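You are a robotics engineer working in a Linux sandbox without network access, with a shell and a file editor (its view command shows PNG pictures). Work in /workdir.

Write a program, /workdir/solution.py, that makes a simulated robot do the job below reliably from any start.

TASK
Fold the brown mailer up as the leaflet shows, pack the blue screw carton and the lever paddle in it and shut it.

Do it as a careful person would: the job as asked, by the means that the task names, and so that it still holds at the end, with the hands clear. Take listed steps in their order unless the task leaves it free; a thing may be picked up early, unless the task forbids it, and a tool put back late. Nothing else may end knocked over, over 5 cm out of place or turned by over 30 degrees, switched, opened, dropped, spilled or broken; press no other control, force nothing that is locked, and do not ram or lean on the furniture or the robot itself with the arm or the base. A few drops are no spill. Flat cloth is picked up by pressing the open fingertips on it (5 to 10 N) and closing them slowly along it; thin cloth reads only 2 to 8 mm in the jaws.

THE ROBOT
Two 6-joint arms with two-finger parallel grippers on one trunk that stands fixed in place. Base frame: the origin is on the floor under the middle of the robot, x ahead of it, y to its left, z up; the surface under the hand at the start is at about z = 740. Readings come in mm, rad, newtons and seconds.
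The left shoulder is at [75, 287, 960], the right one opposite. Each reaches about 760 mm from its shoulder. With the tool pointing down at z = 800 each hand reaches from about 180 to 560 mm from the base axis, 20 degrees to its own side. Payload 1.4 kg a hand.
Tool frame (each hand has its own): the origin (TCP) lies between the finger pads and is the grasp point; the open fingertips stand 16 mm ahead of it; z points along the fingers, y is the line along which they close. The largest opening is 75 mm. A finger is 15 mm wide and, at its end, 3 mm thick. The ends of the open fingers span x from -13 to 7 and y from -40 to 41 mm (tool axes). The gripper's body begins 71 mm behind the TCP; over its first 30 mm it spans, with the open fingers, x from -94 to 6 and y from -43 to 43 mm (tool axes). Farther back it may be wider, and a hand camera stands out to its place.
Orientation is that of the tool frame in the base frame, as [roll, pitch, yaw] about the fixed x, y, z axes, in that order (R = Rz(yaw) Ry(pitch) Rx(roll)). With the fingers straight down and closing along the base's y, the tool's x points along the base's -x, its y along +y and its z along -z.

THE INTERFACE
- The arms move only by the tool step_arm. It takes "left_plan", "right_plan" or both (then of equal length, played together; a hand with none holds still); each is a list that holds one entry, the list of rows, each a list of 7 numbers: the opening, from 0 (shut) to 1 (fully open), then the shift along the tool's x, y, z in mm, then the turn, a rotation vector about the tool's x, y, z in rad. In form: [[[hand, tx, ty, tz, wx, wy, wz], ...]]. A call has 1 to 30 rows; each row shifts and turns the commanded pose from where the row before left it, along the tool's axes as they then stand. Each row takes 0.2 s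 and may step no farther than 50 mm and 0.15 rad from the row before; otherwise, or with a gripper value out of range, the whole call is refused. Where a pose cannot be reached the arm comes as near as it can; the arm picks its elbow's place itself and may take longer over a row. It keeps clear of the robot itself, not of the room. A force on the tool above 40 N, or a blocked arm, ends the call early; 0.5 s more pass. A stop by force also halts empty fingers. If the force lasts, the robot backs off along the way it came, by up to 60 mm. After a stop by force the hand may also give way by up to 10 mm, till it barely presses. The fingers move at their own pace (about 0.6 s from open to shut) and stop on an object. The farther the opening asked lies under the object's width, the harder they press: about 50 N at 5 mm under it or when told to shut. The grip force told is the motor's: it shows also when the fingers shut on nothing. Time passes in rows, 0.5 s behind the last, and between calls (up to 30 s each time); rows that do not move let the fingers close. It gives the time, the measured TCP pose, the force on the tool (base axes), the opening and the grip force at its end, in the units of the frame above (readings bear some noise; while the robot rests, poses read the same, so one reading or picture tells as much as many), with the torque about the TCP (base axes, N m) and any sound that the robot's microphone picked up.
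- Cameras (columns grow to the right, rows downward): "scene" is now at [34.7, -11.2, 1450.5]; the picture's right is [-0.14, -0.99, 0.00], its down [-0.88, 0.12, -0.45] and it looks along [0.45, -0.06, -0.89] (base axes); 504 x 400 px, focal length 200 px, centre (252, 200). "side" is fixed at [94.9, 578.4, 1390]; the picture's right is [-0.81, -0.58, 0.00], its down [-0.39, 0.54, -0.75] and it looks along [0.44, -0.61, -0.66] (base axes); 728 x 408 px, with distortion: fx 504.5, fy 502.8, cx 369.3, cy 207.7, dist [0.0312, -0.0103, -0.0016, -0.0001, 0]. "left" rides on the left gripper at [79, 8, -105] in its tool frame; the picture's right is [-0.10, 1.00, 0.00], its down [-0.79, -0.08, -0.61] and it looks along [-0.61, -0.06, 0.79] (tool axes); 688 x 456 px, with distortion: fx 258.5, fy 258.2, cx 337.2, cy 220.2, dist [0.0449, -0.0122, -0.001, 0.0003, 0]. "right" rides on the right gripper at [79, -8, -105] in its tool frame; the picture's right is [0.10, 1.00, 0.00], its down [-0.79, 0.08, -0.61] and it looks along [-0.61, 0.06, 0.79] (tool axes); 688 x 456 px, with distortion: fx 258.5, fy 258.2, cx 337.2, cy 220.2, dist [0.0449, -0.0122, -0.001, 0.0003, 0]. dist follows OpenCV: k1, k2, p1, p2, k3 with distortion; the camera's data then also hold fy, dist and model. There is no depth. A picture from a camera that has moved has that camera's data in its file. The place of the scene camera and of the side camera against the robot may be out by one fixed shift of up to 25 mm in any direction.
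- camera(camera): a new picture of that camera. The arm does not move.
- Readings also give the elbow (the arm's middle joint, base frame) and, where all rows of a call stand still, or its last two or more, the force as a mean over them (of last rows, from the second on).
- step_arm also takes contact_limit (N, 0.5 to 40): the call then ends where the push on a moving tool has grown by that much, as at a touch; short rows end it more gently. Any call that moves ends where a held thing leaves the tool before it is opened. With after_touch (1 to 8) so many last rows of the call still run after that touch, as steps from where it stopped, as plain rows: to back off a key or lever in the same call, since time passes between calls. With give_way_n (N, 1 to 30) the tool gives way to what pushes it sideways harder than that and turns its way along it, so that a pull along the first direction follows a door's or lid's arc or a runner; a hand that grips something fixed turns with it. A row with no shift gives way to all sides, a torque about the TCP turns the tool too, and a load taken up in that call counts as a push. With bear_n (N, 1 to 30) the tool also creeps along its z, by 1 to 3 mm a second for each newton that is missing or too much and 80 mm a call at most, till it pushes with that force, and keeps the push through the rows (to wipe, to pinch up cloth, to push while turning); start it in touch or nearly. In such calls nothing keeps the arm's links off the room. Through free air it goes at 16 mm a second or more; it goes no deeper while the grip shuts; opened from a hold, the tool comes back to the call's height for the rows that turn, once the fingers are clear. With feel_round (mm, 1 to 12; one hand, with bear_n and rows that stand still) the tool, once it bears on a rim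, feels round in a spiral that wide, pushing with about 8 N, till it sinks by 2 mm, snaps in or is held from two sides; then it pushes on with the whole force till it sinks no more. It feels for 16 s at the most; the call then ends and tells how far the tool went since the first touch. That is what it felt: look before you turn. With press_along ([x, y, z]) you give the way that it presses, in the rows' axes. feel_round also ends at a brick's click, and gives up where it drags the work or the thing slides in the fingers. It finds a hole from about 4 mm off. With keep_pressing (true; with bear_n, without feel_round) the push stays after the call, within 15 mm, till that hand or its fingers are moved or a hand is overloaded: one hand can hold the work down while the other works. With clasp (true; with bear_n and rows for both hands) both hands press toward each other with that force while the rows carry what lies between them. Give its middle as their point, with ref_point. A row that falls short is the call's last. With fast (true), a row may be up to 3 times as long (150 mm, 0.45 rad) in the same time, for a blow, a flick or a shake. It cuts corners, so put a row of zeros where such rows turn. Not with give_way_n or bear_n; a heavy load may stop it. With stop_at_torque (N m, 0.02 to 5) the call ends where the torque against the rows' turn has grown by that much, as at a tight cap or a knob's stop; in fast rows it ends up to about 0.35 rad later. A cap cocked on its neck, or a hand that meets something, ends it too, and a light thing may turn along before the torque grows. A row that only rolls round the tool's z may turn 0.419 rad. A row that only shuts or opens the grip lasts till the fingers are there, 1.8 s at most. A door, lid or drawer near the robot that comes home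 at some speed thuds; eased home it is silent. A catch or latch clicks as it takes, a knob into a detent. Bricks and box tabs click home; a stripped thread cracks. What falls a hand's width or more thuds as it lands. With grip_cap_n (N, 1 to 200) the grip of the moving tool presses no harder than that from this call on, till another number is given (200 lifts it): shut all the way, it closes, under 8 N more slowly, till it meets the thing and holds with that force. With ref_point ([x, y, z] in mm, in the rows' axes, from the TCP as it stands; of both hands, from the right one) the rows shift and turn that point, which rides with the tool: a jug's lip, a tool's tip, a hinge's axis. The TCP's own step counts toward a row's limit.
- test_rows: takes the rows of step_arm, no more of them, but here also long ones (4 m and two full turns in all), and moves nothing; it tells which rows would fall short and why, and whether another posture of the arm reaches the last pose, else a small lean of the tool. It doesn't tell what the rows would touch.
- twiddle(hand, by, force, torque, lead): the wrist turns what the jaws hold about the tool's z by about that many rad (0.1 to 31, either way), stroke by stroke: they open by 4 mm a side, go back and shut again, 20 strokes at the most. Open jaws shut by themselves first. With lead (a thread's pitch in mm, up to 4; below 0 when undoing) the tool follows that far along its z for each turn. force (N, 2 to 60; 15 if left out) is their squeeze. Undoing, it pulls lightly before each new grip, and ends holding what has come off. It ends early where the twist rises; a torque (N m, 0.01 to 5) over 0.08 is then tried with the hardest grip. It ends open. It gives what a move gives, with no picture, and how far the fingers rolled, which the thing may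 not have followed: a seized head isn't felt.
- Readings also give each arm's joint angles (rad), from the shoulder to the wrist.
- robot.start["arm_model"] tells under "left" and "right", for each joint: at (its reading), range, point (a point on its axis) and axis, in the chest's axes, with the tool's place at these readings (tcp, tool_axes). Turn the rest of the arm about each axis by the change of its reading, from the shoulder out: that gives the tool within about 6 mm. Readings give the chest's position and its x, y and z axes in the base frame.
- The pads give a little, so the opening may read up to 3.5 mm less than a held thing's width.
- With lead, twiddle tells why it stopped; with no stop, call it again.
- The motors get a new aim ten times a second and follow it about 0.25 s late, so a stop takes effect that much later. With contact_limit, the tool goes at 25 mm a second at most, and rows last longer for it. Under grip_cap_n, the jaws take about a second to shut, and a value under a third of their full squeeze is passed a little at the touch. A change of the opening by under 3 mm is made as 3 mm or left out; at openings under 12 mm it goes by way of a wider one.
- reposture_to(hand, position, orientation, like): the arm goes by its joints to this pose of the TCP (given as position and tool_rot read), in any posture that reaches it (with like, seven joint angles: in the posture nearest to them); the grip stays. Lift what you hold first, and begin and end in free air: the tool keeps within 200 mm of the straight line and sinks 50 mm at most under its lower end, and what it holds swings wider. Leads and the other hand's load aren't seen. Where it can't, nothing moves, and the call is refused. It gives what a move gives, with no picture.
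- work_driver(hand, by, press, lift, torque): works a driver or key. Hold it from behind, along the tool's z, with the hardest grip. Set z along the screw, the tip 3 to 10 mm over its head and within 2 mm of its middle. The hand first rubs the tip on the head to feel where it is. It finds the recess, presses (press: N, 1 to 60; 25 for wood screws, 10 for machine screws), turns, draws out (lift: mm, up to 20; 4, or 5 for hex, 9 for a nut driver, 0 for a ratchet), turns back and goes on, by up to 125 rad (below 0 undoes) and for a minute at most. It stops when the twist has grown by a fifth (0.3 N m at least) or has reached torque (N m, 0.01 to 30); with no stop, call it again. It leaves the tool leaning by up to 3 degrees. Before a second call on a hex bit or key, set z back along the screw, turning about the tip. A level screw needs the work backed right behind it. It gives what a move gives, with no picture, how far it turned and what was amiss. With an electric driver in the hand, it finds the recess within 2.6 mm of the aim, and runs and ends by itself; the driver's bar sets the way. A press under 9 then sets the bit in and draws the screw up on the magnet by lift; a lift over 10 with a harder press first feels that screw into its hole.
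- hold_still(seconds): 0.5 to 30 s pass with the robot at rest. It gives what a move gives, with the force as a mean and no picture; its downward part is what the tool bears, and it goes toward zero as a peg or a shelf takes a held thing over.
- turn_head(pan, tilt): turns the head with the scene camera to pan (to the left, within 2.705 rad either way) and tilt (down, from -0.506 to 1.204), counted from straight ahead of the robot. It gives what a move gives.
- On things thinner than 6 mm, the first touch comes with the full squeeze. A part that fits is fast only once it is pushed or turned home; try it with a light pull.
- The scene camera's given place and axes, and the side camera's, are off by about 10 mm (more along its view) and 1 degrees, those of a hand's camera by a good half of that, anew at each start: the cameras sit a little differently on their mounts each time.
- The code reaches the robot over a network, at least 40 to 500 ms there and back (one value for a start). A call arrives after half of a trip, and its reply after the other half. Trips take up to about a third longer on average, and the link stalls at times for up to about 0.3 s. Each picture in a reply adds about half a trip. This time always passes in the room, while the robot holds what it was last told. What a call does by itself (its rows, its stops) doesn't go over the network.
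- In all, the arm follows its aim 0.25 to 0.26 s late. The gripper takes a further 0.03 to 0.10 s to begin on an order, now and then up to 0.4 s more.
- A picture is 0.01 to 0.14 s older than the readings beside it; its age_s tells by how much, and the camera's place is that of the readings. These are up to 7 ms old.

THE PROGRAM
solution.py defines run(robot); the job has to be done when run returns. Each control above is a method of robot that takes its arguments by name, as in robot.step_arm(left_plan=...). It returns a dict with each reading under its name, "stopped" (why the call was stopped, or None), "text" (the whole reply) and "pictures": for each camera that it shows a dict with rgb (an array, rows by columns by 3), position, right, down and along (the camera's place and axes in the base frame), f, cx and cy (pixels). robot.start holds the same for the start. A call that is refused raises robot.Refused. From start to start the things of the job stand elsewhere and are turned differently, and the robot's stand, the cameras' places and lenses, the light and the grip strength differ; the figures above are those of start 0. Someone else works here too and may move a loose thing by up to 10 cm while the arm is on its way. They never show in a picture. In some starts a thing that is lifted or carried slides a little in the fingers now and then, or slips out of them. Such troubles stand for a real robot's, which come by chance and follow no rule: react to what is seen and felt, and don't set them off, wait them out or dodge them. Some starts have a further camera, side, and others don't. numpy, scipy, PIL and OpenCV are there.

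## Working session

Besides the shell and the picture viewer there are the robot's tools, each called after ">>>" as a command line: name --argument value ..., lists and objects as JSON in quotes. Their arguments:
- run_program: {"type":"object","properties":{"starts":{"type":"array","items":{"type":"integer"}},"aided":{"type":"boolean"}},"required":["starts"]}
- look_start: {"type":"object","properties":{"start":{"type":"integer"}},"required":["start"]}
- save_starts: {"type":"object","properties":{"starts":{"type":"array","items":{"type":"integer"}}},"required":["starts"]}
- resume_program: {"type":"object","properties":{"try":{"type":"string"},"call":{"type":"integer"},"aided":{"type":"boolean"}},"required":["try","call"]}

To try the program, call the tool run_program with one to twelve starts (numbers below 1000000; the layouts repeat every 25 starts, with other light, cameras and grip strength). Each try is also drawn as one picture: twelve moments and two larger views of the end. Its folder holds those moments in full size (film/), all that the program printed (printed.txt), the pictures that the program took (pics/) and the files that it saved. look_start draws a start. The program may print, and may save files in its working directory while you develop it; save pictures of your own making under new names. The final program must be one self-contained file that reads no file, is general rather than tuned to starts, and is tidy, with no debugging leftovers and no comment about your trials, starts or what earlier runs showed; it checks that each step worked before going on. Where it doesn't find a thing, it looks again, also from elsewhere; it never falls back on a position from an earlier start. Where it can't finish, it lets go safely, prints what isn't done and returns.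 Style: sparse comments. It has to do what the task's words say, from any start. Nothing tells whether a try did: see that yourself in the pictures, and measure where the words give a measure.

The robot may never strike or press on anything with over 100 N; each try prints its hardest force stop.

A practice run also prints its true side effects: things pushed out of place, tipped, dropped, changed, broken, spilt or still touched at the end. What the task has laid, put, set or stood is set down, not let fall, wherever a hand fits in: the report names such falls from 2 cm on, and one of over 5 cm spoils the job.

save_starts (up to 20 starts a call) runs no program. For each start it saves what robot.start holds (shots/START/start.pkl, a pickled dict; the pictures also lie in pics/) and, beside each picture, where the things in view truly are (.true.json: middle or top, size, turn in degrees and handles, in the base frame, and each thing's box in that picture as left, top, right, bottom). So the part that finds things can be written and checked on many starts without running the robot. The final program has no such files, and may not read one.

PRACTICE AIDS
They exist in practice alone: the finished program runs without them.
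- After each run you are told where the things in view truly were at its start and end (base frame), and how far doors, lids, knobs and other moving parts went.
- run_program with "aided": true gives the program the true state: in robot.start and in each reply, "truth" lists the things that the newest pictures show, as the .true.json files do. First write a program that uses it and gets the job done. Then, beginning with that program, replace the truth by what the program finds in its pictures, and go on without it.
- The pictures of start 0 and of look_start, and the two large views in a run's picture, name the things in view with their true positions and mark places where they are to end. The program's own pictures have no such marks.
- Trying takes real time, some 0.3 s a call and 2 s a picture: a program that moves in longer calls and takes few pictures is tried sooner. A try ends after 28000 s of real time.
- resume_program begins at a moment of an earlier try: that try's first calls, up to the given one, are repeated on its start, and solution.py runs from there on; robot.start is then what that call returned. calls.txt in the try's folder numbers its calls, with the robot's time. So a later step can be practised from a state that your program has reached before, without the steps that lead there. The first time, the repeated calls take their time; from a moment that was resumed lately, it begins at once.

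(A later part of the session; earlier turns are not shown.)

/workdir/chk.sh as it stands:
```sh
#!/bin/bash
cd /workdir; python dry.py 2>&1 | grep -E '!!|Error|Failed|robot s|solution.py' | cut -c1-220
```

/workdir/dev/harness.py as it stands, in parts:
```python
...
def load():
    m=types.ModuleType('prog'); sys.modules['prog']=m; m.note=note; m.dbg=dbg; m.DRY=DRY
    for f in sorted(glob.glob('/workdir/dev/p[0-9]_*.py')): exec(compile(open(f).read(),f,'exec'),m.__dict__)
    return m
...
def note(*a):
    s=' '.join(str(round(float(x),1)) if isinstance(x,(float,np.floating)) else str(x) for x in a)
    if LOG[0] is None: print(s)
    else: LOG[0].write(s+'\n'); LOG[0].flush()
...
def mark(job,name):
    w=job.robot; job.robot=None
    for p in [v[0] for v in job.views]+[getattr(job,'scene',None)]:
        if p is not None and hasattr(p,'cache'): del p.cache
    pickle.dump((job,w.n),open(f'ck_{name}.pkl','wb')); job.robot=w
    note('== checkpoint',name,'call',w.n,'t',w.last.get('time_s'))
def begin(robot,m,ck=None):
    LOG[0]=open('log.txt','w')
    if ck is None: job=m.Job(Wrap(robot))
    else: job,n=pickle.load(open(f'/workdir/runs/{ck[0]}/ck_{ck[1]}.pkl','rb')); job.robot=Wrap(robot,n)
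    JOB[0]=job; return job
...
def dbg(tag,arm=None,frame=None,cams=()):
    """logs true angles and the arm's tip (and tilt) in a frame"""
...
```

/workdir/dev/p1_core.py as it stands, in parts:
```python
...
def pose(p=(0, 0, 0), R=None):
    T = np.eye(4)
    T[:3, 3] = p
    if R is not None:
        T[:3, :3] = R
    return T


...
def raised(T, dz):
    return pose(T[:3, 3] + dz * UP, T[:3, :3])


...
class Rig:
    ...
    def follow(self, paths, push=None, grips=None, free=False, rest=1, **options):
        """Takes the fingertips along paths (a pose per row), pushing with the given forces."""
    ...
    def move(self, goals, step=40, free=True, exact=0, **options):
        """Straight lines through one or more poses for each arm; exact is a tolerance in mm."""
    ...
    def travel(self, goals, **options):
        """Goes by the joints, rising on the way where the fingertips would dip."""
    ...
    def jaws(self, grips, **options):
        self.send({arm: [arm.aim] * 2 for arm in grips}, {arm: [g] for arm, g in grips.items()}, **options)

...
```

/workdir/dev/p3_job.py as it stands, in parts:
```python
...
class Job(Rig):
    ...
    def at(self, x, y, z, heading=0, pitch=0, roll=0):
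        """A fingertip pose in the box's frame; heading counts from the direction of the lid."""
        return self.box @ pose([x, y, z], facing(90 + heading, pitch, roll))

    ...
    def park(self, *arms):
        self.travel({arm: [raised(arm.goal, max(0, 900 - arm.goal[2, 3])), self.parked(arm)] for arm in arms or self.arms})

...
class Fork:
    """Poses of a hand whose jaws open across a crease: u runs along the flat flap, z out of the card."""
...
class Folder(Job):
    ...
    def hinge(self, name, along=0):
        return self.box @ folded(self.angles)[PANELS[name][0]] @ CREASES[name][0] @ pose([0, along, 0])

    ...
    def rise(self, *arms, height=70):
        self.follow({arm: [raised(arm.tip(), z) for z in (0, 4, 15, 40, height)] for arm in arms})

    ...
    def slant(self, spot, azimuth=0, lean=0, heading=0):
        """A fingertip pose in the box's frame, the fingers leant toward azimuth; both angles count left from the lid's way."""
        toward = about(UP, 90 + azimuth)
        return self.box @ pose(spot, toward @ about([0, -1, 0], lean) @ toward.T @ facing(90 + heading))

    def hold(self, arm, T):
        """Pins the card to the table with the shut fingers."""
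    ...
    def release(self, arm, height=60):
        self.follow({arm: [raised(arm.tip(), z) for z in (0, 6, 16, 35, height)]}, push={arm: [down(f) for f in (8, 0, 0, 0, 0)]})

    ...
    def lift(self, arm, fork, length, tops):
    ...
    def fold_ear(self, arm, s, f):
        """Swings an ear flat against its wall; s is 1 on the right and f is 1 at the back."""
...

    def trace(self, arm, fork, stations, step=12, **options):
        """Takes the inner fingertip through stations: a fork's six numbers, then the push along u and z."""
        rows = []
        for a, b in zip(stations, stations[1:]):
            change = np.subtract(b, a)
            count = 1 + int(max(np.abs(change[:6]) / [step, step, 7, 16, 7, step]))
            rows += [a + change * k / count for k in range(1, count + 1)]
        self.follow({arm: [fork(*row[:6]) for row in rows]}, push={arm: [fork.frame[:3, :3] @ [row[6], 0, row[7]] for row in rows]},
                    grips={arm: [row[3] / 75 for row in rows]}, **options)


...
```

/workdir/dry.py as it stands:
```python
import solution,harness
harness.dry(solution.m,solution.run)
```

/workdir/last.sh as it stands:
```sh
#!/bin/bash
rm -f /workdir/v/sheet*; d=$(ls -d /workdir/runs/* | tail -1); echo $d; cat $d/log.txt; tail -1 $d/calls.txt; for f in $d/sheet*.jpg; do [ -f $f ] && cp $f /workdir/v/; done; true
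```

View /workdir/v/sheet0.jpg

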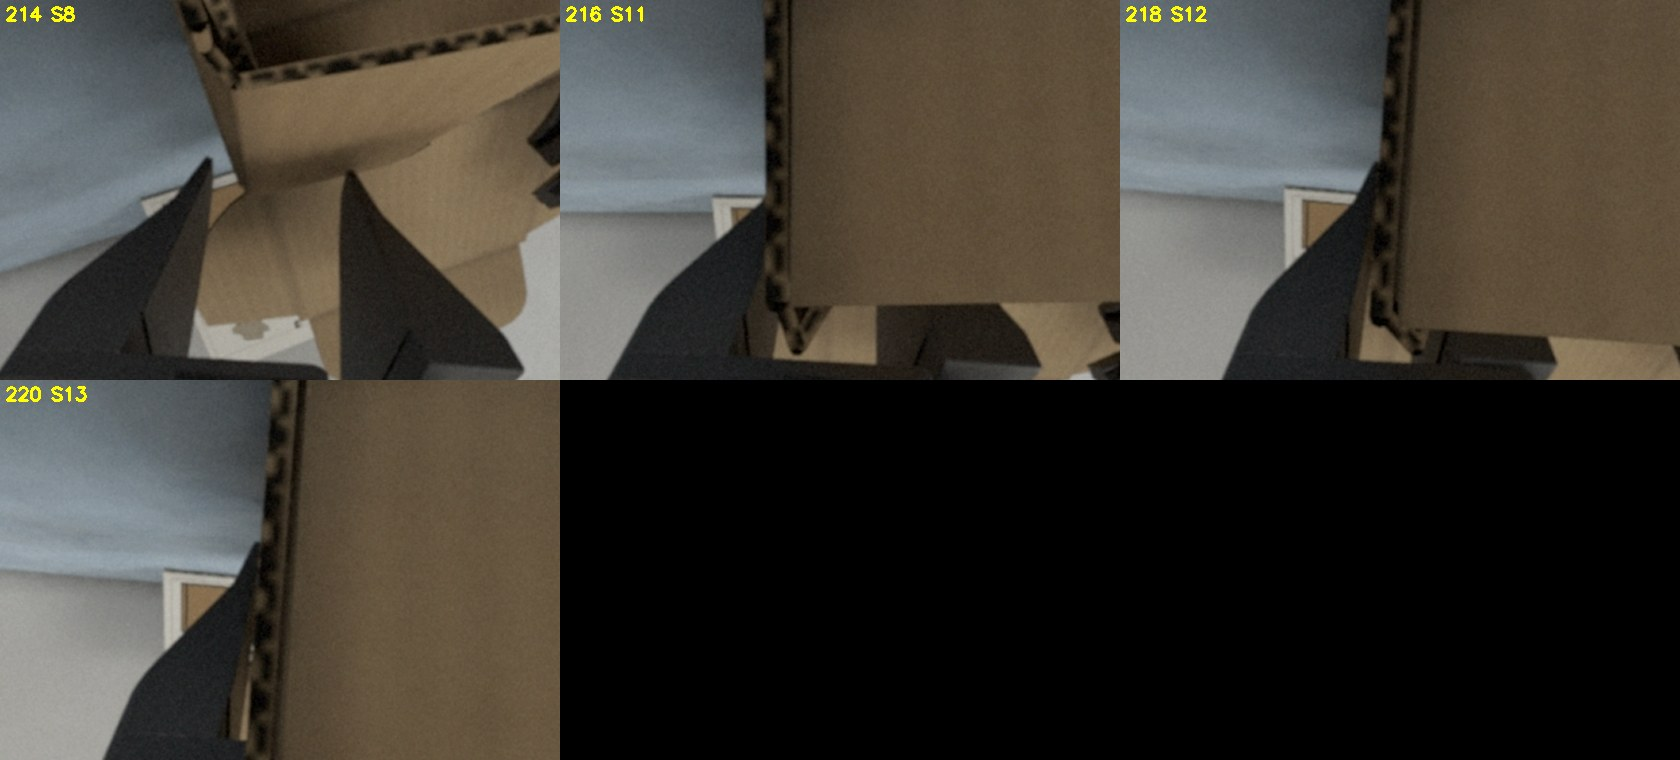

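```bash
cd /workdir; python - <<'E'
s=open('dev/p3_job.py').read()
s=s.replace('''    def trace(self, arm, fork''','''    def right_wall(self, arm, s, f):
        """Draws the front or back wall upright by one of its ears."""
        T = self.at(s * 88, f * 30, 34, 0, 28 + 10 * f)
        self.travel({arm: raised(T, 55)}, grips={arm: [0.45]})
        self.move({arm: T}, step=16, free=False)
        self.jaws({arm: 0}, grip_cap_n=15)
        dbg('ear pinched', arm, None, (arm.name,))
        way = self.box[:3, :3] @ [0, -0.6 * f, -0.8]
        self.follow({arm: [pose(T[:3, 3] + d * way, T[:3, :3]) for d in (4, 8, 12)]}, push={arm: 3 * way}, rest=2)
        dbg('ear pressed', arm, None)
        self.follow({arm: [arm.tip()]}, grips={arm: [0.35]}, grip_cap_n=200)
        self.rise(arm, height=65)

    def trace(self, arm, fork''')
open('dev/p3_job.py','w').write(s)
E
cat > solution.py <<'E'
import sys; sys.path.insert(0,'/workdir/dev')
from harness import *
m=load(); globals().update({k:v for k,v in m.__dict__.items() if k[0]!='_'})
@guard
def run(robot):
    j=begin(robot,m,('047_start8','lifted')); L,R=j.left,j.right; s=1; arm=R
    j.move({arm:raised(arm.goal,30)})
    for f in (-1,1): j.right_wall(arm,s,f); dbg('righted',arm,None)
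    mark(j,'righted')
    fork=Fork(arm,j.hinge(('outer',s)),s,25)
    S=[(160,8,-52,0,0,0),(108,3,-52,0,-0.8,0),(97,21,-52,0,-0.5,0.5),(75,44,-48,0,-0.7,0.9),(42,73,-40,0,-1.3,0.7),(42,73,-40,50,-1.3,0.7),(2,86,-32,50,-2,0),(-21,85,-26,50,-2,-1.2),(-36,75,-22,50,-1,-2.5),
       (-36,62,-18,48,0,-3),(-33,45,-10,42,0,-3),(-25,30,-4,32,0,-2),(-15,22,0,19,0,-1),(-10,20,0,13,0,-1)]
    S=[(*r[:4],25,-8,*r[4:]) for r in S]
    j.travel({arm:raised(fork(*S[0][:6]),90)},grips={arm:[0]}); j.move({arm:fork(*S[0][:6])},step=15,free=False)
    for a,b in ((0,8),(8,10),(10,11),(11,12),(12,13)):
        j.trace(arm,fork,S[a:b+1],rest=2); dbg(f'S{b}',arm,fork.frame,(arm.name,))
        if b==11: mark(j,'over')
    j.jaws({arm:0},grip_cap_n=25); j.jaws({arm:0}); dbg('shut',arm,fork.frame,(arm.name,)); note(j.sounds)
    j.jaws({arm:0.4},grip_cap_n=200); j.rise(arm,height=90); dbg('done',arm,fork.frame,('scene',arm.name))
E
./chk.sh
```

```text
 robot s 43.2
```

>>> resume_program --try "047_start8" --call 210 --aided true

```text
start 8: the program ran to its end; ended at 406 s after 34 calls; force stops 0; side effects: spares is still touched; picture: runs/049_start8/film.png
truly, at the start (base frame, mm): brown mailer middle [426.0, -13.0, 741.0], turned -79.0 degrees; blue screw carton middle [332.0, 430.0, 750.0], turned -137.0 degrees; brown mailer inside top [430.0, -12.0, 743.0], turned -79.0 degrees; lever paddle middle [528.0, -310.0, 748.0], turned -148.0 degrees; brown mailer left inner wall middle [388.0, 180.0, 741.0], turned to 0.0 degrees (shut 90.0, open 0.0); brown mailer right front ear middle [361.0, -143.0, 741.0], turned to -0.0 degrees (shut 90.0, open 0.0); brown mailer left wall top middle [395.0, 146.0, 741.0], turned to 0.0 degrees (shut 90.0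, open 0.0); brown mailer left outer wall middle [402.0, 111.0, 741.0], turned to -0.0 degrees (shut 90.0, open 0.0); brown mailer front wall middle [339.0, -30.0, 741.0], turned to 0.0 degrees (shut 90.0, open 0.0); brown mailer left front ear middle [318.0, 83.0, 741.0], turned to -0.0 degrees (shut 90.0, open 0.0); brown mailer right outer wall middle [450.0, -137.0, 741.0], turned to -0.0 degrees (shut 90.0, open 0.0); brown mailer right wall top middle [456.0, -172.0, 741.0], turned to 0.0 degrees (shut 90.0, open 0.0); brown mailer left back ear middle [490.0, 116.0, 741.0], turned to 0.0 degrees (shut 90.0, open 0.0); brown mailer right inner wall middle [463.0, -207.0, 741.0], turned to 0.0 degrees (shut 90.0, open 0.0); brown mailer right back ear middle [534.0, -109.0, 741.0], turned to 0.0 degrees (shut 90.0, open 0.0); brown mailer back wall middle [513.0, 4.0, 741.0], turned to -0.0 degrees (shut 90.0, open 0.0)
truly, at the end (base frame, mm): brown mailer middle [402.0, 0.0, 741.0], turned -89.0 degrees; blue screw carton middle [332.0, 430.0, 750.0], turned -137.0 degrees; brown mailer inside top [406.0, 0.0, 743.0], turned -89.0 degrees; lever paddle middle [528.0, -310.0, 748.0], turned -148.0 degrees; brown mailer front wall middle [346.0, -1.0, 774.0], turned to 91.1 degrees (shut 90.0, open 0.0); brown mailer right inner wall middle [404.0, -103.0, 811.0], turned to 63.9 degrees (shut 90.0, open 0.0); brown mailer right wall top middle [405.0, -133.0, 796.0], turned to 43.4 degrees (shut 90.0, open 0.0); brown mailer left front ear middle [330.0, 109.0, 773.0], turned to -36.1 degrees (shut 90.0, open 0.0); brown mailer left outer wall middle [400.0, 126.0, 742.0], turned to 0.4 degrees (shut 90.0, open 0.0); brown mailer right front ear middle [373.0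, -90.0, 772.0], turned to 89.5 degrees (shut 90.0, open 0.0); brown mailer back wall middle [463.0, 1.0, 774.0], turned to 82.9 degrees (shut 90.0, open 0.0); brown mailer right outer wall middle [405.0, -113.0, 767.0], turned to 51.3 degrees (shut 90.0, open 0.0); brown mailer right back ear middle [440.0, -90.0, 776.0], turned to 87.5 degrees (shut 90.0, open 0.0); brown mailer right lid wing middle [500.0, -104.0, 851.0], turned to 0.1 degrees (shut 90.0, open 0.0); brown mailer left back ear middle [473.0, 113.0, 771.0], turned to -31.0 degrees (shut 90.0, open 0.0); brown mailer left wall top middle [399.0, 162.0, 742.0], turned to 0.3 degrees (shut 90.0, open 0.0)
truly, parts that move: brown mailer left inner wall turns from 90 (shut) to 0 (open) degrees: 0 at the start, 0 to 0.1 on the way, 0.1 at the end; brown mailer right front ear turns from 90 (shut) to 0 (open) degrees: -0 at the start, -0 to 94.4 on the way, 89.5 at the end; brown mailer left wall top turns from 90 (shut) to 0 (open) degrees: 0 at the start, 0 to 0.3 on the way, 0.3 at the end; brown mailer left outer wall turns from 90 (shut) to 0 (open) degrees: -0 at the start, -0 to 0.4 on the way, 0.4 at the end; brown mailer front wall turns from 90 (shut) to 0 (open) degrees: 0 at the start, 0 to 92.4 on the way, 91.1 at the end; brown mailer left front ear turns from 90 (shut) to 0 (open) degrees: -0 at the start, -36.1 to -0 on the way, -36.1 at the end; brown mailer right outer wall turns from 90 (shut) to 0 (open) degrees: -0 at the start, -0 to 90.5 on the way, 51.3 at the end; brown mailer right wall top turns from 90 (shut) to 0 (open) degrees: 0 at the start, -0.4 to 81.2 on the way, 43.4 at the end
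```

```bash
cd /workdir; ./last.sh
```

```text
/workdir/runs/049_start8
#215 ear pinched | box [402.0, 0.0, 741.0] -89.0 0 | back=79 front=84 Lbe=-31 Lfe=-36 Rbe=95 Rfe=90 Rinner=18
     tip [ 86.9 -30.9  32. ] goal [ 88. -30.  34.] rot err [ 0.  -0.1  0. ] F [-0.3  0.3 -5.5] open 2.5 grip 18.3
#216 ear pressed | box [402.0, 0.0, 741.0] -89.0 0 | back=79 front=92 Lbe=-31 Lfe=-36 Rbe=95 Rfe=91 Rinner=18
     tip [ 89.  -24.1  26.6] goal [ 88.  -22.8  24.4] rot err [-0.4 -0.3  0.4] F [-6.4 12.3 -8.4] open 2.6 grip 15.7
#218 righted | box [402.0, 0.0, 741.0] -89.0 0 | back=79 front=92 Lbe=-31 Lfe=-36 Rbe=95 Rfe=91 Rinner=18
     tip [ 89.4 -20.8  87.6] goal [ 87.2 -21.1  89.3] rot err [-0.4 -0.3 -0.2] F [ 0.7 -0.4  7.5] open 26.6 grip 0.0
#222 ear pinched | box [402.0, 0.0, 741.0] -89.0 0 | back=79 front=92 Lbe=-31 Lfe=-36 Rbe=90 Rfe=91 Rinner=18
     tip [88.4 27.5 32.7] goal [88. 30. 34.] rot err [ 0.1 -0.   0.1] F [-3.4  4.1 -7.2] open 2.5 grip 18.4
#223 ear pressed | box [402.0, 0.0, 741.0] -89.0 0 | back=82 front=92 Lbe=-31 Lfe=-36 Rbe=90 Rfe=91 Rinner=18
     tip [86.  23.9 29.1] goal [88.  22.8 24.4] rot err [ 1.1  0.2 -0.3] F [ -2.3   2.4 -12.7] open 2.5 grip 18.6
#225 righted | box [402.0, 0.0, 741.0] -89.0 0 | back=83 front=92 Lbe=-31 Lfe=-36 lid=-28 Rbe=90 Rfe=91
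     tip [90.1 21.5 91.1] goal [91.2 19.2 88.5] rot err [ 0.1  0.1 -0.2] F [ 2.9 -2.4  6.3] open 26.5 grip 0.0
== checkpoint righted call 225 t 377.8
#229 S8 | box [402.0, 0.0, 741.0] -89.0 0 | back=82 front=92 Lbe=-31 Lfe=-36 Rbe=91 Rfe=93 Rinner=42 Router=90 Rwall top=44
     tip [-9.2 -7.3 64.5] goal [-12.8  -8.   65.6] rot err [-0.5 -0.5 -0.5] F [-8.4  6.9 -4.3] open 49.8 grip 0.0
#231 S10 | box [402.0, 0.0, 741.0] -89.0 0 | back=82 front=91 Lbe=-31 Lfe=-36 Rbe=90 Rfe=93 Rinner=58 Router=87 Rwall top=74
     tip [-15.2  -8.2  40.4] goal [-12.3  -8.   41.4] rot err [-0.1  0.3 -0.2] F [-6.6  8.6 -3.8] open 42.4 grip 0.8
#233 S11 | box [402.0, 0.0, 741.0] -89.0 0 | back=83 front=91 Lbe=-31 Lfe=-36 Rbe=89 Rfe=93 Rinner=71 Router=88 Rwall top=78
     tip [-14.7  -7.8  30.5] goal [-9.  -8.  28.9] rot err [-0.1  1.   0.5] F [-6.9  8.  -4.6] open 31.7 grip 0.8
== checkpoint over call 233 t 393.6
#235 S12 | box [402.0, 0.0, 741.0] -89.0 0 | back=83 front=91 Lbe=-31 Lfe=-36 Rbe=89 Rfe=90 Rinner=87 Router=89 Rwall top=81
     tip [-8.5 -7.1 25.4] goal [-5.5 -8.  22. ] rot err [0.  0.4 0.3] F [-7.8  8.1 -5.4] open 18.5 grip 2.3
#237 S13 | box [402.0, 0.0, 741.0] -89.0 0 | back=83 front=91 Lbe=-31 Lfe=-36 Rbe=91 Rfe=91 Rinner=107 Router=90 Rwall top=69
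     tip [-6.  -6.1 25.2] goal [-3.5 -8.  20. ] rot err [ 0.3 -0.  -0.1] F [  5.2  -1.9 -11.5] open 12.0 grip 8.0
#240 shut | box [402.0, 0.0, 741.0] -89.0 0 | back=83 front=91 Lbe=-31 Lfe=-36 Rbe=90 Rfe=90 Rinner=109 Router=90 Rwall top=71
     tip [-4.5 -5.9 24.4] goal [-3.5 -8.  20. ] rot err [ 0.6 -0.2 -0.2] F [  3.7  -0.4 -10.9] open 8.7 grip 32.6
[]
#244 done | box [402.0, 0.0, 741.0] -89.0 0 | back=83 front=91 Lbe=-31 Lfe=-36 Rbe=88 Rfe=90 Rinner=64 Router=51 Rwall top=43
     tip [  1.2 -15.1 104.7] goal [  0.1 -12.3 106. ] rot err [-0.2 -0.2  0.2] F [-2.7  5.6  9.2] open 29.7 grip 0.2
== checkpoint end call 244 t 405.0
real s 124.3 {'step_arm': array([ 24., 109.,  54.]), 'camera': array([10., 15.,  0.])}
244 405.8 s camera
```

```bash
cd /workdir
python - <<'E'
s=open('dev/p3_job.py').read()
s=s.replace('''    def trace(self, arm, fork''','''    def steady(self, arm):
        """One hand pins the floor on its own side, clear of walls and lid."""
        s = -arm.side
        T = self.slant([s * 30, -19, 4], s * 60, 28, s * 22)
        self.travel({arm: [raised(arm.goal, max(0, TABLE + 110 - arm.goal[2, 3])), raised(T, 110)]}, grips={arm: [0]})
        self.hold(arm, T)

    def roll_side(self, arm):
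        s = -arm.side
        self.lift(arm, Fork(arm, self.hinge(("inner", s), -30 * s), s, 14), 65.3, (28, 30))
        self.rise(arm)
        fork = Fork(arm, self.hinge(("outer", s)), s)
        start = fork(*ROLL[0][:6])
        self.travel({arm: raised(start, 70)}, grips={arm: [0]})
        self.move({arm: start}, step=15, free=False)
        self.trace(arm, fork, ROLL[:9])
        dbg('over', arm, fork.frame, (arm.name,))
        self.trace(arm, fork, ROLL[8:-2])
        dbg('in', arm, fork.frame, (arm.name,))
        mark(self, f'in{s}')
        self.trace(arm, fork, ROLL[-3:], step=5, rest=2)
        dbg('pressed', arm, fork.frame)
        self.trace(arm, fork, [ROLL[-1], (-8, 11, 0, 9, 48, 32, 0, -15)], grip_cap_n=30, rest=3)
        dbg('shut', arm, fork.frame, (arm.name,))
        self.jaws({arm: 0})
        dbg('shut', arm, fork.frame)
        note(self.sounds)
        self.follow({arm: [raised(arm.tip(), 5)]}, grips={arm: [0.4]}, grip_cap_n=200)
        self.rise(arm, height=90)

    def trace(self, arm, fork''')
s+='''
# The inner fingertip's way round a side wall's crease: u, z, lean, jaw width, pitch, along, push along u and z.
ROLL = [(160, 8, -52, 0, 20, 10, 0, 0), (108, 3, -52, 0, 20, 10, -0.8, 0), (97, 21, -52, 0, 22, 10, -0.5, 0.5),
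        (75, 44, -46, 0, 30, 15, -0.7, 0.9), (42, 73, -38, 0, 40, 22, -1.3, 0.7), (42, 73, -38, 50, 40, 22, -1.3, 0.7),
        (2, 86, -32, 50, 46, 28, -2, 0), (-21, 85, -26, 50, 48, 30, -2, -1.2), (-36, 75, -22, 50, 48, 30, -1, -2.5),
        (-36, 62, -18, 48, 48, 30, 0, -3), (-33, 45, -10, 42, 48, 30, 0.5, -3), (-24, 28, -3, 30, 48, 30, 0.5, -2),
        (-22, 16, 0, 27, 48, 30, 0, -5), (-22, 12, 0, 27, 48, 30, 0, -15)]
'''
open('dev/p3_job.py','w').write(s)
s=open('dev/harness.py').read()
s=s.replace("m.dbg=dbg;","m.dbg=dbg; m.mark=mark;")
open('dev/harness.py','w').write(s)
E
cat > solution.py <<'E'
import sys; sys.path.insert(0,'/workdir/dev')
from harness import *
m=load(); globals().update({k:v for k,v in m.__dict__.items() if k[0]!='_'})
@guard
def run(robot):
    j=begin(robot,m,('041_start8','P2')); L,R=j.left,j.right
    j.park(L); j.steady(R); dbg('held',R,None)
    j.fold_ear(L,-1,1); j.fold_ear(L,-1,-1)
    j.release(R,110); j.park(R); j.steady(L); dbg('held',L,None)
    j.fold_ear(R,1,1); j.fold_ear(R,1,-1)
    mark(j,'ears')
    for f in (-1,1): j.right_wall(R,1,f); dbg('righted',R,None)
    mark(j,'righted')
    j.roll_side(R); dbg('done',R,None,('scene','right'))
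E
./chk.sh
```

```text
  !! clearance arms/platform [145.2  15. ] ['run:8', 'fold_ear:253']
 robot s 167.60000000000002
```

>>> resume_program --try "043_start8" --call 162 --aided true

```text
start 8: the program ran to its end; ended at 470 s after 98 calls; force stops 0; side effects: spares is still touched; picture: runs/050_start8/film.png
truly, at the start (base frame, mm): brown mailer middle [426.0, -13.0, 741.0], turned -79.0 degrees; blue screw carton middle [332.0, 430.0, 750.0], turned -137.0 degrees; brown mailer inside top [430.0, -12.0, 743.0], turned -79.0 degrees; lever paddle middle [528.0, -310.0, 748.0], turned -148.0 degrees; brown mailer left inner wall middle [388.0, 180.0, 741.0], turned to 0.0 degrees (shut 90.0, open 0.0); brown mailer right front ear middle [361.0, -143.0, 741.0], turned to -0.0 degrees (shut 90.0, open 0.0); brown mailer left wall top middle [395.0, 146.0, 741.0], turned to 0.0 degrees (shut 90.0, open 0.0); brown mailer left outer wall middle [402.0, 111.0, 741.0], turned to -0.0 degrees (shut 90.0, open 0.0); brown mailer front wall middle [339.0, -30.0, 741.0], turned to 0.0 degrees (shut 90.0, open 0.0); brown mailer left front ear middle [318.0, 83.0, 741.0], turned to -0.0 degrees (shut 90.0, open 0.0); brown mailer right outer wall middle [450.0, -137.0, 741.0], turned to -0.0 degrees (shut 90.0, open 0.0); brown mailer right wall top middle [456.0, -172.0, 741.0], turned to 0.0 degrees (shut 90.0, open 0.0); brown mailer left back ear middle [490.0, 116.0, 741.0], turned to 0.0 degrees (shut 90.0, open 0.0); brown mailer right inner wall middle [463.0, -207.0, 741.0], turned to 0.0 degrees (shut 90.0, open 0.0); brown mailer right back ear middle [534.0, -109.0, 741.0], turned to 0.0 degrees (shut 90.0, open 0.0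); brown mailer back wall middle [513.0, 4.0, 741.0], turned to -0.0 degrees (shut 90.0, open 0.0)
truly, at the end (base frame, mm): brown mailer middle [413.0, 6.0, 741.0], turned -83.0 degrees; blue screw carton middle [332.0, 430.0, 750.0], turned -137.0 degrees; brown mailer inside top [417.0, 6.0, 743.0], turned -83.0 degrees; lever paddle middle [528.0, -310.0, 748.0], turned -148.0 degrees; brown mailer front wall middle [357.0, -1.0, 774.0], turned to 90.3 degrees (shut 90.0, open 0.0); brown mailer left front ear middle [371.0, 90.0, 773.0], turned to 92.9 degrees (shut 90.0, open 0.0); brown mailer left back ear middle [452.0, 100.0, 781.0], turned to 93.5 degrees (shut 90.0, open 0.0); brown mailer left outer wall middle [397.0, 131.0, 742.0], turned to 0.2 degrees (shut 90.0, open 0.0); brown mailer right inner wall middle [429.0, -122.0, 824.0], turned to 63.3 degrees (shut 90.0, open 0.0); brown mailer back wall middle [485.0, 15.0, 770.0], turned to 60.9 degrees (shut 90.0, open 0.0); brown mailer right front ear middle [393.0, -86.0, 773.0], turned to 93.3 degrees (shut 90.0, open 0.0); brown mailer left wall top middle [393.0, 166.0, 742.0], turned to 0.3 degrees (shut 90.0, open 0.0); brown mailer right back ear middle [478.0, -88.0, 780.0], turned to 63.2 degrees (shut 90.0, open 0.0); brown mailer right wall top middle [431.0, -133.0, 792.0], turned to 3.0 degrees (shut 90.0, open 0.0); brown mailer right lid wing middle [560.0, -83.0, 829.0], turned to 0.1 degrees (shut 90.0, open 0.0); brown mailer right outer wall middle [428.0, -109.0, 766.0], turned to 47.4 degrees (shut 90.0, open 0.0)
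truly, parts that move: brown mailer left inner wall turns from 90 (shut) to 0 (open) degrees: 0 at the start, 0 to 0.1 on the way, 0.1 at the end; brown mailer right front ear turns from 90 (shut) to 0 (open) degrees: -0 at the start, -32.5 to 172 on the way, 93.3 at the end; brown mailer left wall top turns from 90 (shut) to 0 (open) degrees: 0 at the start, 0 to 0.3 on the way, 0.3 at the end; brown mailer left outer wall turns from 90 (shut) to 0 (open) degrees: -0 at the start, -0 to 0.6 on the way, 0.2 at the end; brown mailer front wall turns from 90 (shut) to 0 (open) degrees: 0 at the start, 0 to 90.3 on the way, 90.3 at the end; brown mailer left front ear turns from 90 (shut) to 0 (open) degrees: -0 at the start, -36.2 to 172 on the way, 92.9 at the end; brown mailer right outer wall turns from 90 (shut) to 0 (open) degrees: -0 at the start, -0.1 to 90.5 on the way, 47.4 at the end; brown mailer right wall top turns from 90 (shut) to 0 (open) degrees: 0 at the start, -0.9 to 15 on the way, 3 at the end
```

```bash
cd /workdir; ./last.sh
```

```text
/workdir/runs/050_start8
hold 19.8
#169 held | box [402.0, 0.0, 741.0] -89.0 0 | back=83 front=89 Lbe=-34 Lfe=-36 lid=-28 Rbe=-34 Rfe=-32
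     tip [ 33.3 -30.5  -1.4] goal [ 33.9 -30.   -1.4] rot err [-0.  -0.   0.1] F [  0.2   0.4 -22.6] open 0.0 grip 37.8
#171 start | box [402.0, 0.0, 741.0] -89.0 0 | back=83 front=89 Lbe=-34 lid=-28 Rbe=-34 Rfe=-32
     tip [ 17.2  -1.8 -45.6] goal [ 18.7   0.  -46.4] rot err [0.  0.2 0. ] F [-1.4  5.5  1.8] open 0.0 grip 39.5
#173 end | box [402.0, 0.0, 741.0] -89.0 0 | back=80 front=89 Lbe=74 Lfe=-36 Rbe=-34 Rfe=-32
     tip [ 9.9  2.3 39.7] goal [10.2  0.  31.4] rot err [1.8 0.6 0.1] F [-4.3 -6.5 11.6] open 0.0 grip 38.9
#176 start | box [403.0, -1.0, 741.0] -89.0 0 | back=80 front=89 Lbe=37 Lfe=-36 Rbe=-32 Rfe=-32
     tip [59.5 -0.5 14.7] goal [60.6  0.  12.9] rot err [0.4 0.  0.2] F [-2.3  6.5  0.7] open 0.0 grip 39.8
#178 end | box [403.0, -1.0, 741.0] -90.0 0 | back=78 front=89 Lbe=172 Lfe=-36 lid=-27 Rbe=-29 Rfe=-32
     tip [-38.  -10.2   2.9] goal [-27.8   0.   11.2] rot err [-2.   1.   1.9] F [ -8.4   5.4 -10.3] open 0.0 grip 39.6
#181 back | box [403.0, -1.0, 741.0] -89.0 0 | back=78 front=89 Lbe=94 Lfe=-36 Rbe=-29 Rfe=-32
     tip [ 51.8 -42.1  40.7] goal [ 51.8 -45.   41.9] rot err [ 0.3 -0.  -0.3] F [ 3.8 -8.1 14.9] open 0.0 grip 39.7
#183 start | box [403.0, -1.0, 741.0] -89.0 0 | back=78 front=89 Lbe=94 Lfe=-36 Rbe=-29 Rfe=-32
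     tip [  7.7   1.8 -43.2] goal [ 12.4   0.  -46.4] rot err [-0.1 -0.3 -0.1] F [-3.4 -8.3  1.9] open 0.0 grip 38.8
#185 end | box [403.0, -1.0, 741.0] -90.0 0 | back=78 front=82 Lbe=94 Lfe=172 Rbe=-29 Rfe=-32
     tip [-36.6   5.1   6.9] goal [-28.3   0.   12.6] rot err [ 1.3 -0.1 -1.4] F [-6.9 -3.4 13. ] open 0.0 grip 39.2
#188 back | box [403.0, -1.0, 741.0] -89.0 0 | back=78 front=82 Lbe=94 Lfe=93 Rbe=-29 Rfe=-32
     tip [ 65.2  50.2 -13.1] goal [66.6 49.5 -9.9] rot err [-0.4 -0.3  0.1] F [8.  4.7 0.2] open 0.0 grip 39.6
hold 19.1
#196 held | box [403.0, -1.0, 741.0] -89.0 0 | back=78 front=82 Lbe=94 Lfe=93 lid=-27 Rbe=-29 Rfe=-32
     tip [-34.8 -26.5   1.1] goal [-35.5 -25.9   1.1] rot err [-0.   0.  -0.1] F [ -0.9   0.2 -21.6] open 0.0 grip 39.8
#198 start | box [403.0, -1.0, 741.0] -89.0 0 | back=78 front=82 Lbe=94 Lfe=93 lid=-27 Rbe=-29
     tip [ 19.7   1.3 -47. ] goal [ 18.7   0.  -46.4] rot err [ 0.2  0.  -0.2] F [-2.2 -5.4  1.9] open 0.0 grip 38.7
#200 end | box [403.0, -1.0, 741.0] -89.0 0 | back=73 front=82 Lbe=94 Lfe=93 Rbe=66 Rfe=-32
     tip [10.7 -3.5 44.5] goal [10.2  0.  31.4] rot err [-3.   0.3 -0.3] F [-4.7  7.6  8.2] open 0.0 grip 38.3
#203 start | box [404.0, 0.0, 741.0] -88.0 0 | back=65 front=82 Lbe=94 Lfe=93 Rbe=31 Rfe=-32
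     tip [60.5  0.8 13.5] goal [60.6  0.  12.9] rot err [-0.1  0.2  0. ] F [-3.5 -6.9  2.6] open 0.0 grip 38.6
#205 end | box [404.0, 0.0, 741.0] -88.0 0 | back=65 front=82 Lbe=94 Lfe=93 lid=-28 Rbe=31 Rfe=-32
     tip [-34.5  17.6  -6.1] goal [-27.8   0.   11.2] rot err [ 4.2 -0.2 -2. ] F [ -9.8  -6.9 -10.1] open 0.0 grip 38.2
#208 back | box [404.0, 0.0, 741.0] -88.0 0 | back=65 front=82 Lbe=94 Lfe=93 Rbe=31 Rfe=-32
     tip [49.5 44.6 39.7] goal [51.8 45.  41.9] rot err [ 0.2  0.1 -0.1] F [ 4.7  7.6 13. ] open 0.0 grip 38.2
#210 start | box [404.0, 0.0, 741.0] -88.0 0 | back=65 front=82 Lbe=94 Lfe=93 Rbe=31 Rfe=-32
     tip [ 12.9   0.2 -45.8] goal [ 12.4   0.  -46.4] rot err [ 0.1  0.4 -0.1] F [-8.   7.8  4.7] open 0.0 grip 38.2
#212 end | box [404.0, 0.0, 741.0] -88.0 0 | back=65 front=80 Lbe=94 Lfe=93 Rbe=31 Rfe=172
     tip [-35.6  -2.7   7.2] goal [-28.3   0.   12.6] rot err [-0.7  0.2  1.2] F [-9.   3.3 17.5] open 0.0 grip 38.1
#215 back | box [404.0, 0.0, 741.0] -88.0 0 | back=65 front=79 Lbe=94 Lfe=93 Rbe=31 Rfe=93
     tip [ 64.7 -52.7 -11. ] goal [ 66.6 -49.5  -9.9] rot err [ 0.6 -0.4  0.2] F [ 6.  -1.9 -2.4] open 0.0 grip 38.1
== checkpoint ears call 215 t 385.2
#219 ear pinched | box [404.0, 0.0, 741.0] -88.0 0 | back=65 front=79 Lbe=94 Lfe=93 Rbe=31 Rfe=91
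     tip [ 86.9 -32.3  32.8] goal [ 88. -30.  34.] rot err [ 0.  -0.2  0.9] F [-1.   2.2 -6. ] open 2.5 grip 18.8
#220 ear pressed | box [404.0, 0.0, 741.0] -88.0 0 | back=65 front=88 Lbe=94 Lfe=93 Rbe=31 Rfe=90
     tip [ 90.  -25.5  27.3] goal [ 88.  -22.8  24.4] rot err [-0.4 -0.5  0.2] F [-7.6 14.1 -8.9] open 2.6 grip 16.1
#222 righted | box [404.0, 0.0, 741.0] -88.0 0 | back=65 front=88 Lbe=94 Lfe=93 Rbe=31 Rfe=90
     tip [ 85.  -17.6  95.3] goal [ 86.2 -20.6  91. ] rot err [ 0.6  0.3 -0.1] F [ 1.6 -1.2  5.8] open 26.6 grip 0.0
#226 ear pinched | box [404.0, 0.0, 741.0] -88.0 0 | back=65 front=88 Lbe=94 Lfe=93 Rbe=31 Rfe=90
     tip [88.8 29.5 33.7] goal [88. 30. 34.] rot err [ 0.2 -0.1  0.1] F [-2.   1.  -7.5] open 0.0 grip 42.5
#227 ear pressed | box [404.0, 0.0, 741.0] -89.0 0 | back=65 front=90 Lbe=94 Lfe=93 Rbe=31 Rfe=92
     tip [91.4 21.9 24.9] goal [88.  22.8 24.4] rot err [-0.1  0.  -0.6] F [ -3.5  -1.4 -11.8] open 0.0 grip 42.8
#229 righted | box [404.0, 0.0, 741.0] -89.0 0 | back=65 front=90 Lbe=94 Lfe=93 lid=-28 Rbe=31 Rfe=93
     tip [92.3 24.8 95.8] goal [92.9 21.5 90.6] rot err [ 0.8  0.6 -0.3] F [-1.1  1.1  6.7] open 26.0 grip 0.1
== checkpoint righted call 229 t 413.1
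lift 14 28
#232 hover | box [404.0, 0.0, 741.0] -89.0 0 | back=65 front=90 Lbe=94 Lfe=93 Rbe=31 Rfe=93
     tip [32.4 -1.2  7.7] goal [32.8  0.   7.3] rot err [-0.2 -0.   0.3] F [ 2.1 -7.8  6.5] open 74.5 grip 0.0
#233 landed | box [404.0, 0.0, 741.0] -89.0 0 | back=65 front=90 Lbe=94 Lfe=93 Rbe=31 Rfe=93
     tip [33.9 -4.2 -0.8] goal [32.8  0.   1.3] rot err [-0.7 -0.2  0.2] F [  1.2   0.2 -21.6] open 74.5 grip 0.1
#234 loaded | box [404.0, 0.0, 741.0] -89.0 0 | back=65 front=90 Lbe=94 Lfe=93 Rbe=31 Rfe=93
     tip [33.3 -8.5 -4.3] goal [33.9 -4.2 -0.8] rot err [-0.6 -0.4  0.3] F [  0.3   0.6 -28.7] open 74.5 grip 0.1
#235 loaded | box [404.0, 0.0, 742.0] -89.0 0 | back=65 front=90 Lbe=94 Lfe=93 Rbe=31 Rfe=93
     tip [34.1 -9.5 -4.8] goal [33.3 -8.5 -4.3] rot err [-0.2 -0.  -0.2] F [ -2.    0.4 -30.3] open 74.5 grip 0.0
#236 squeezed | box [404.0, 0.0, 742.0] -89.0 0 | back=65 front=90 Lbe=94 Lfe=93 Rbe=31 Rfe=93
     tip [32.9  2.1  0.9] goal [34.  -0.   1.3] rot err [ 0.1 -0.1 -0.1] F [ -7.9   7.9 -29.5] open 66.7 grip 14.9
#238 stroke | box [404.0, 0.0, 742.0] -89.0 0 | back=65 front=90 Lbe=94 Lfe=93 Rbe=31 Rfe=93 Rinner=31
     tip [25.9  5.4 20.5] goal [29.4 -0.  18.5] rot err [ 1.2  1.  -0.5] F [-15.5  10.6 -31.4] open 65.5 grip 7.6
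#240 back | box [404.0, 0.0, 742.0] -89.0 0 | back=65 front=90 Lbe=94 Lfe=93 Rbe=31 Rfe=93 Rinner=10
     tip [39.8  1.5  3.3] goal [37.5  0.   1.3] rot err [ 0.9 -0.2 -0.6] F [  1.9  -2.8 -20.5] open 74.5 grip 0.1
#241 squeezed | box [404.0, 0.0, 742.0] -89.0 0 | back=65 front=90 Lbe=94 Lfe=93 Rbe=31 Rfe=93 Rinner=10
     tip [32.4  0.7  0.8] goal [34.  -0.   1.3] rot err [-0.1  0.2  0. ] F [ -7.9  10.2 -29.5] open 64.7 grip 14.9
#243 stroke | box [404.0, 0.0, 742.0] -89.0 0 | back=65 front=90 Lbe=94 Lfe=93 Rbe=31 Rfe=93 Rinner=43
     tip [26.1  5.7 21. ] goal [28.  0. 19.] rot err [ 1.2  0.1 -0.6] F [-11.3   6.3 -30.5] open 62.1 grip 9.0
#245 back | box [404.0, 0.0, 742.0] -89.0 0 | back=65 front=90 Lbe=94 Lfe=93 Rbe=31 Rfe=93 Rinner=14
     tip [41.5  1.7  4.4] goal [37.5  0.   1.3] rot err [ 1.2 -1.2 -0.2] F [  2.7  -1.3 -21.8] open 74.9 grip 0.1
#250 over | box [404.0, 1.0, 741.0] -88.0 0 | back=52 front=90 Lbe=94 Lfe=93 Rbe=88 Rfe=93 Rinner=77 Router=88 Rwall top=15
     tip [-17.5  26.4  65.8] goal [-12.8  30.   65.6] rot err [-0.4  1.5  0.3] F [-10.8  12.4  -7. ] open 50.0 grip 0.1
#252 in | box [410.0, 4.0, 741.0] -85.0 0 | back=52 front=90 Lbe=94 Lfe=93 Rbe=91 Rfe=94 Rinner=100 Router=90 Rwall top=7
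     tip [-22.9  49.4  61.5] goal [-9.  30.  27.2] rot err [ 6.4  3.5 -1. ] F [-14.4  17.8 -19.8] open 31.5 grip 9.7
== checkpoint in1 call 252 t 453.7
#253 pressed | box [413.0, 6.0, 741.0] -83.0 0 | back=53 front=90 Lbe=94 Lfe=93 Rbe=91 Rfe=95 Rinner=101 Router=90 Rwall top=8
     tip [-26.6  51.4  52.6] goal [-8.5 30.  12. ] rot err [ 7.3  2.7 -0.6] F [-10.5  18.4 -38.5] open 29.3 grip 11.9
#255 shut | box [413.0, 6.0, 741.0] -83.0 0 | back=54 front=90 Lbe=94 Lfe=93 Rbe=91 Rfe=96 Rinner=103 Router=90 Rwall top=8
     tip [-25.1  52.1  51.1] goal [-3.5 32.  11. ] rot err [ 7.7  4.1 -0.4] F [ -0.9  15.9 -38.6] open 26.5 grip 26.7
#256 shut | box [413.0, 6.0, 741.0] -83.0 0 | back=55 front=90 Lbe=94 Lfe=93 Rbe=91 Rfe=96 Rinner=107 Router=90 Rwall top=8
     tip [-24.6  52.8  51.5] goal [-3.5 32.  11. ] rot err [ 7.7  4.2 -0.4] F [ -1.5  15.6 -38.9] open 22.6 grip 24.8
[]
#260 done | box [413.0, 6.0, 741.0] -83.0 0 | back=61 front=90 Lbe=94 Lfe=93 Rbe=63 Rfe=93 Rinner=63 Router=48 Rwall top=3
     tip [ 69.8  62.9 157.1] goal [ 69.   60.7 153.7] rot err [ 0.7  0.3 -0.3] F [-1.2  0.6  9.1] open 30.2 grip 0.0
== checkpoint end call 260 t 468.9
real s 359.9 {'step_arm': array([ 77., 334., 198.]), 'camera': array([21., 25.,  0.])}
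260 469.8 s camera
```

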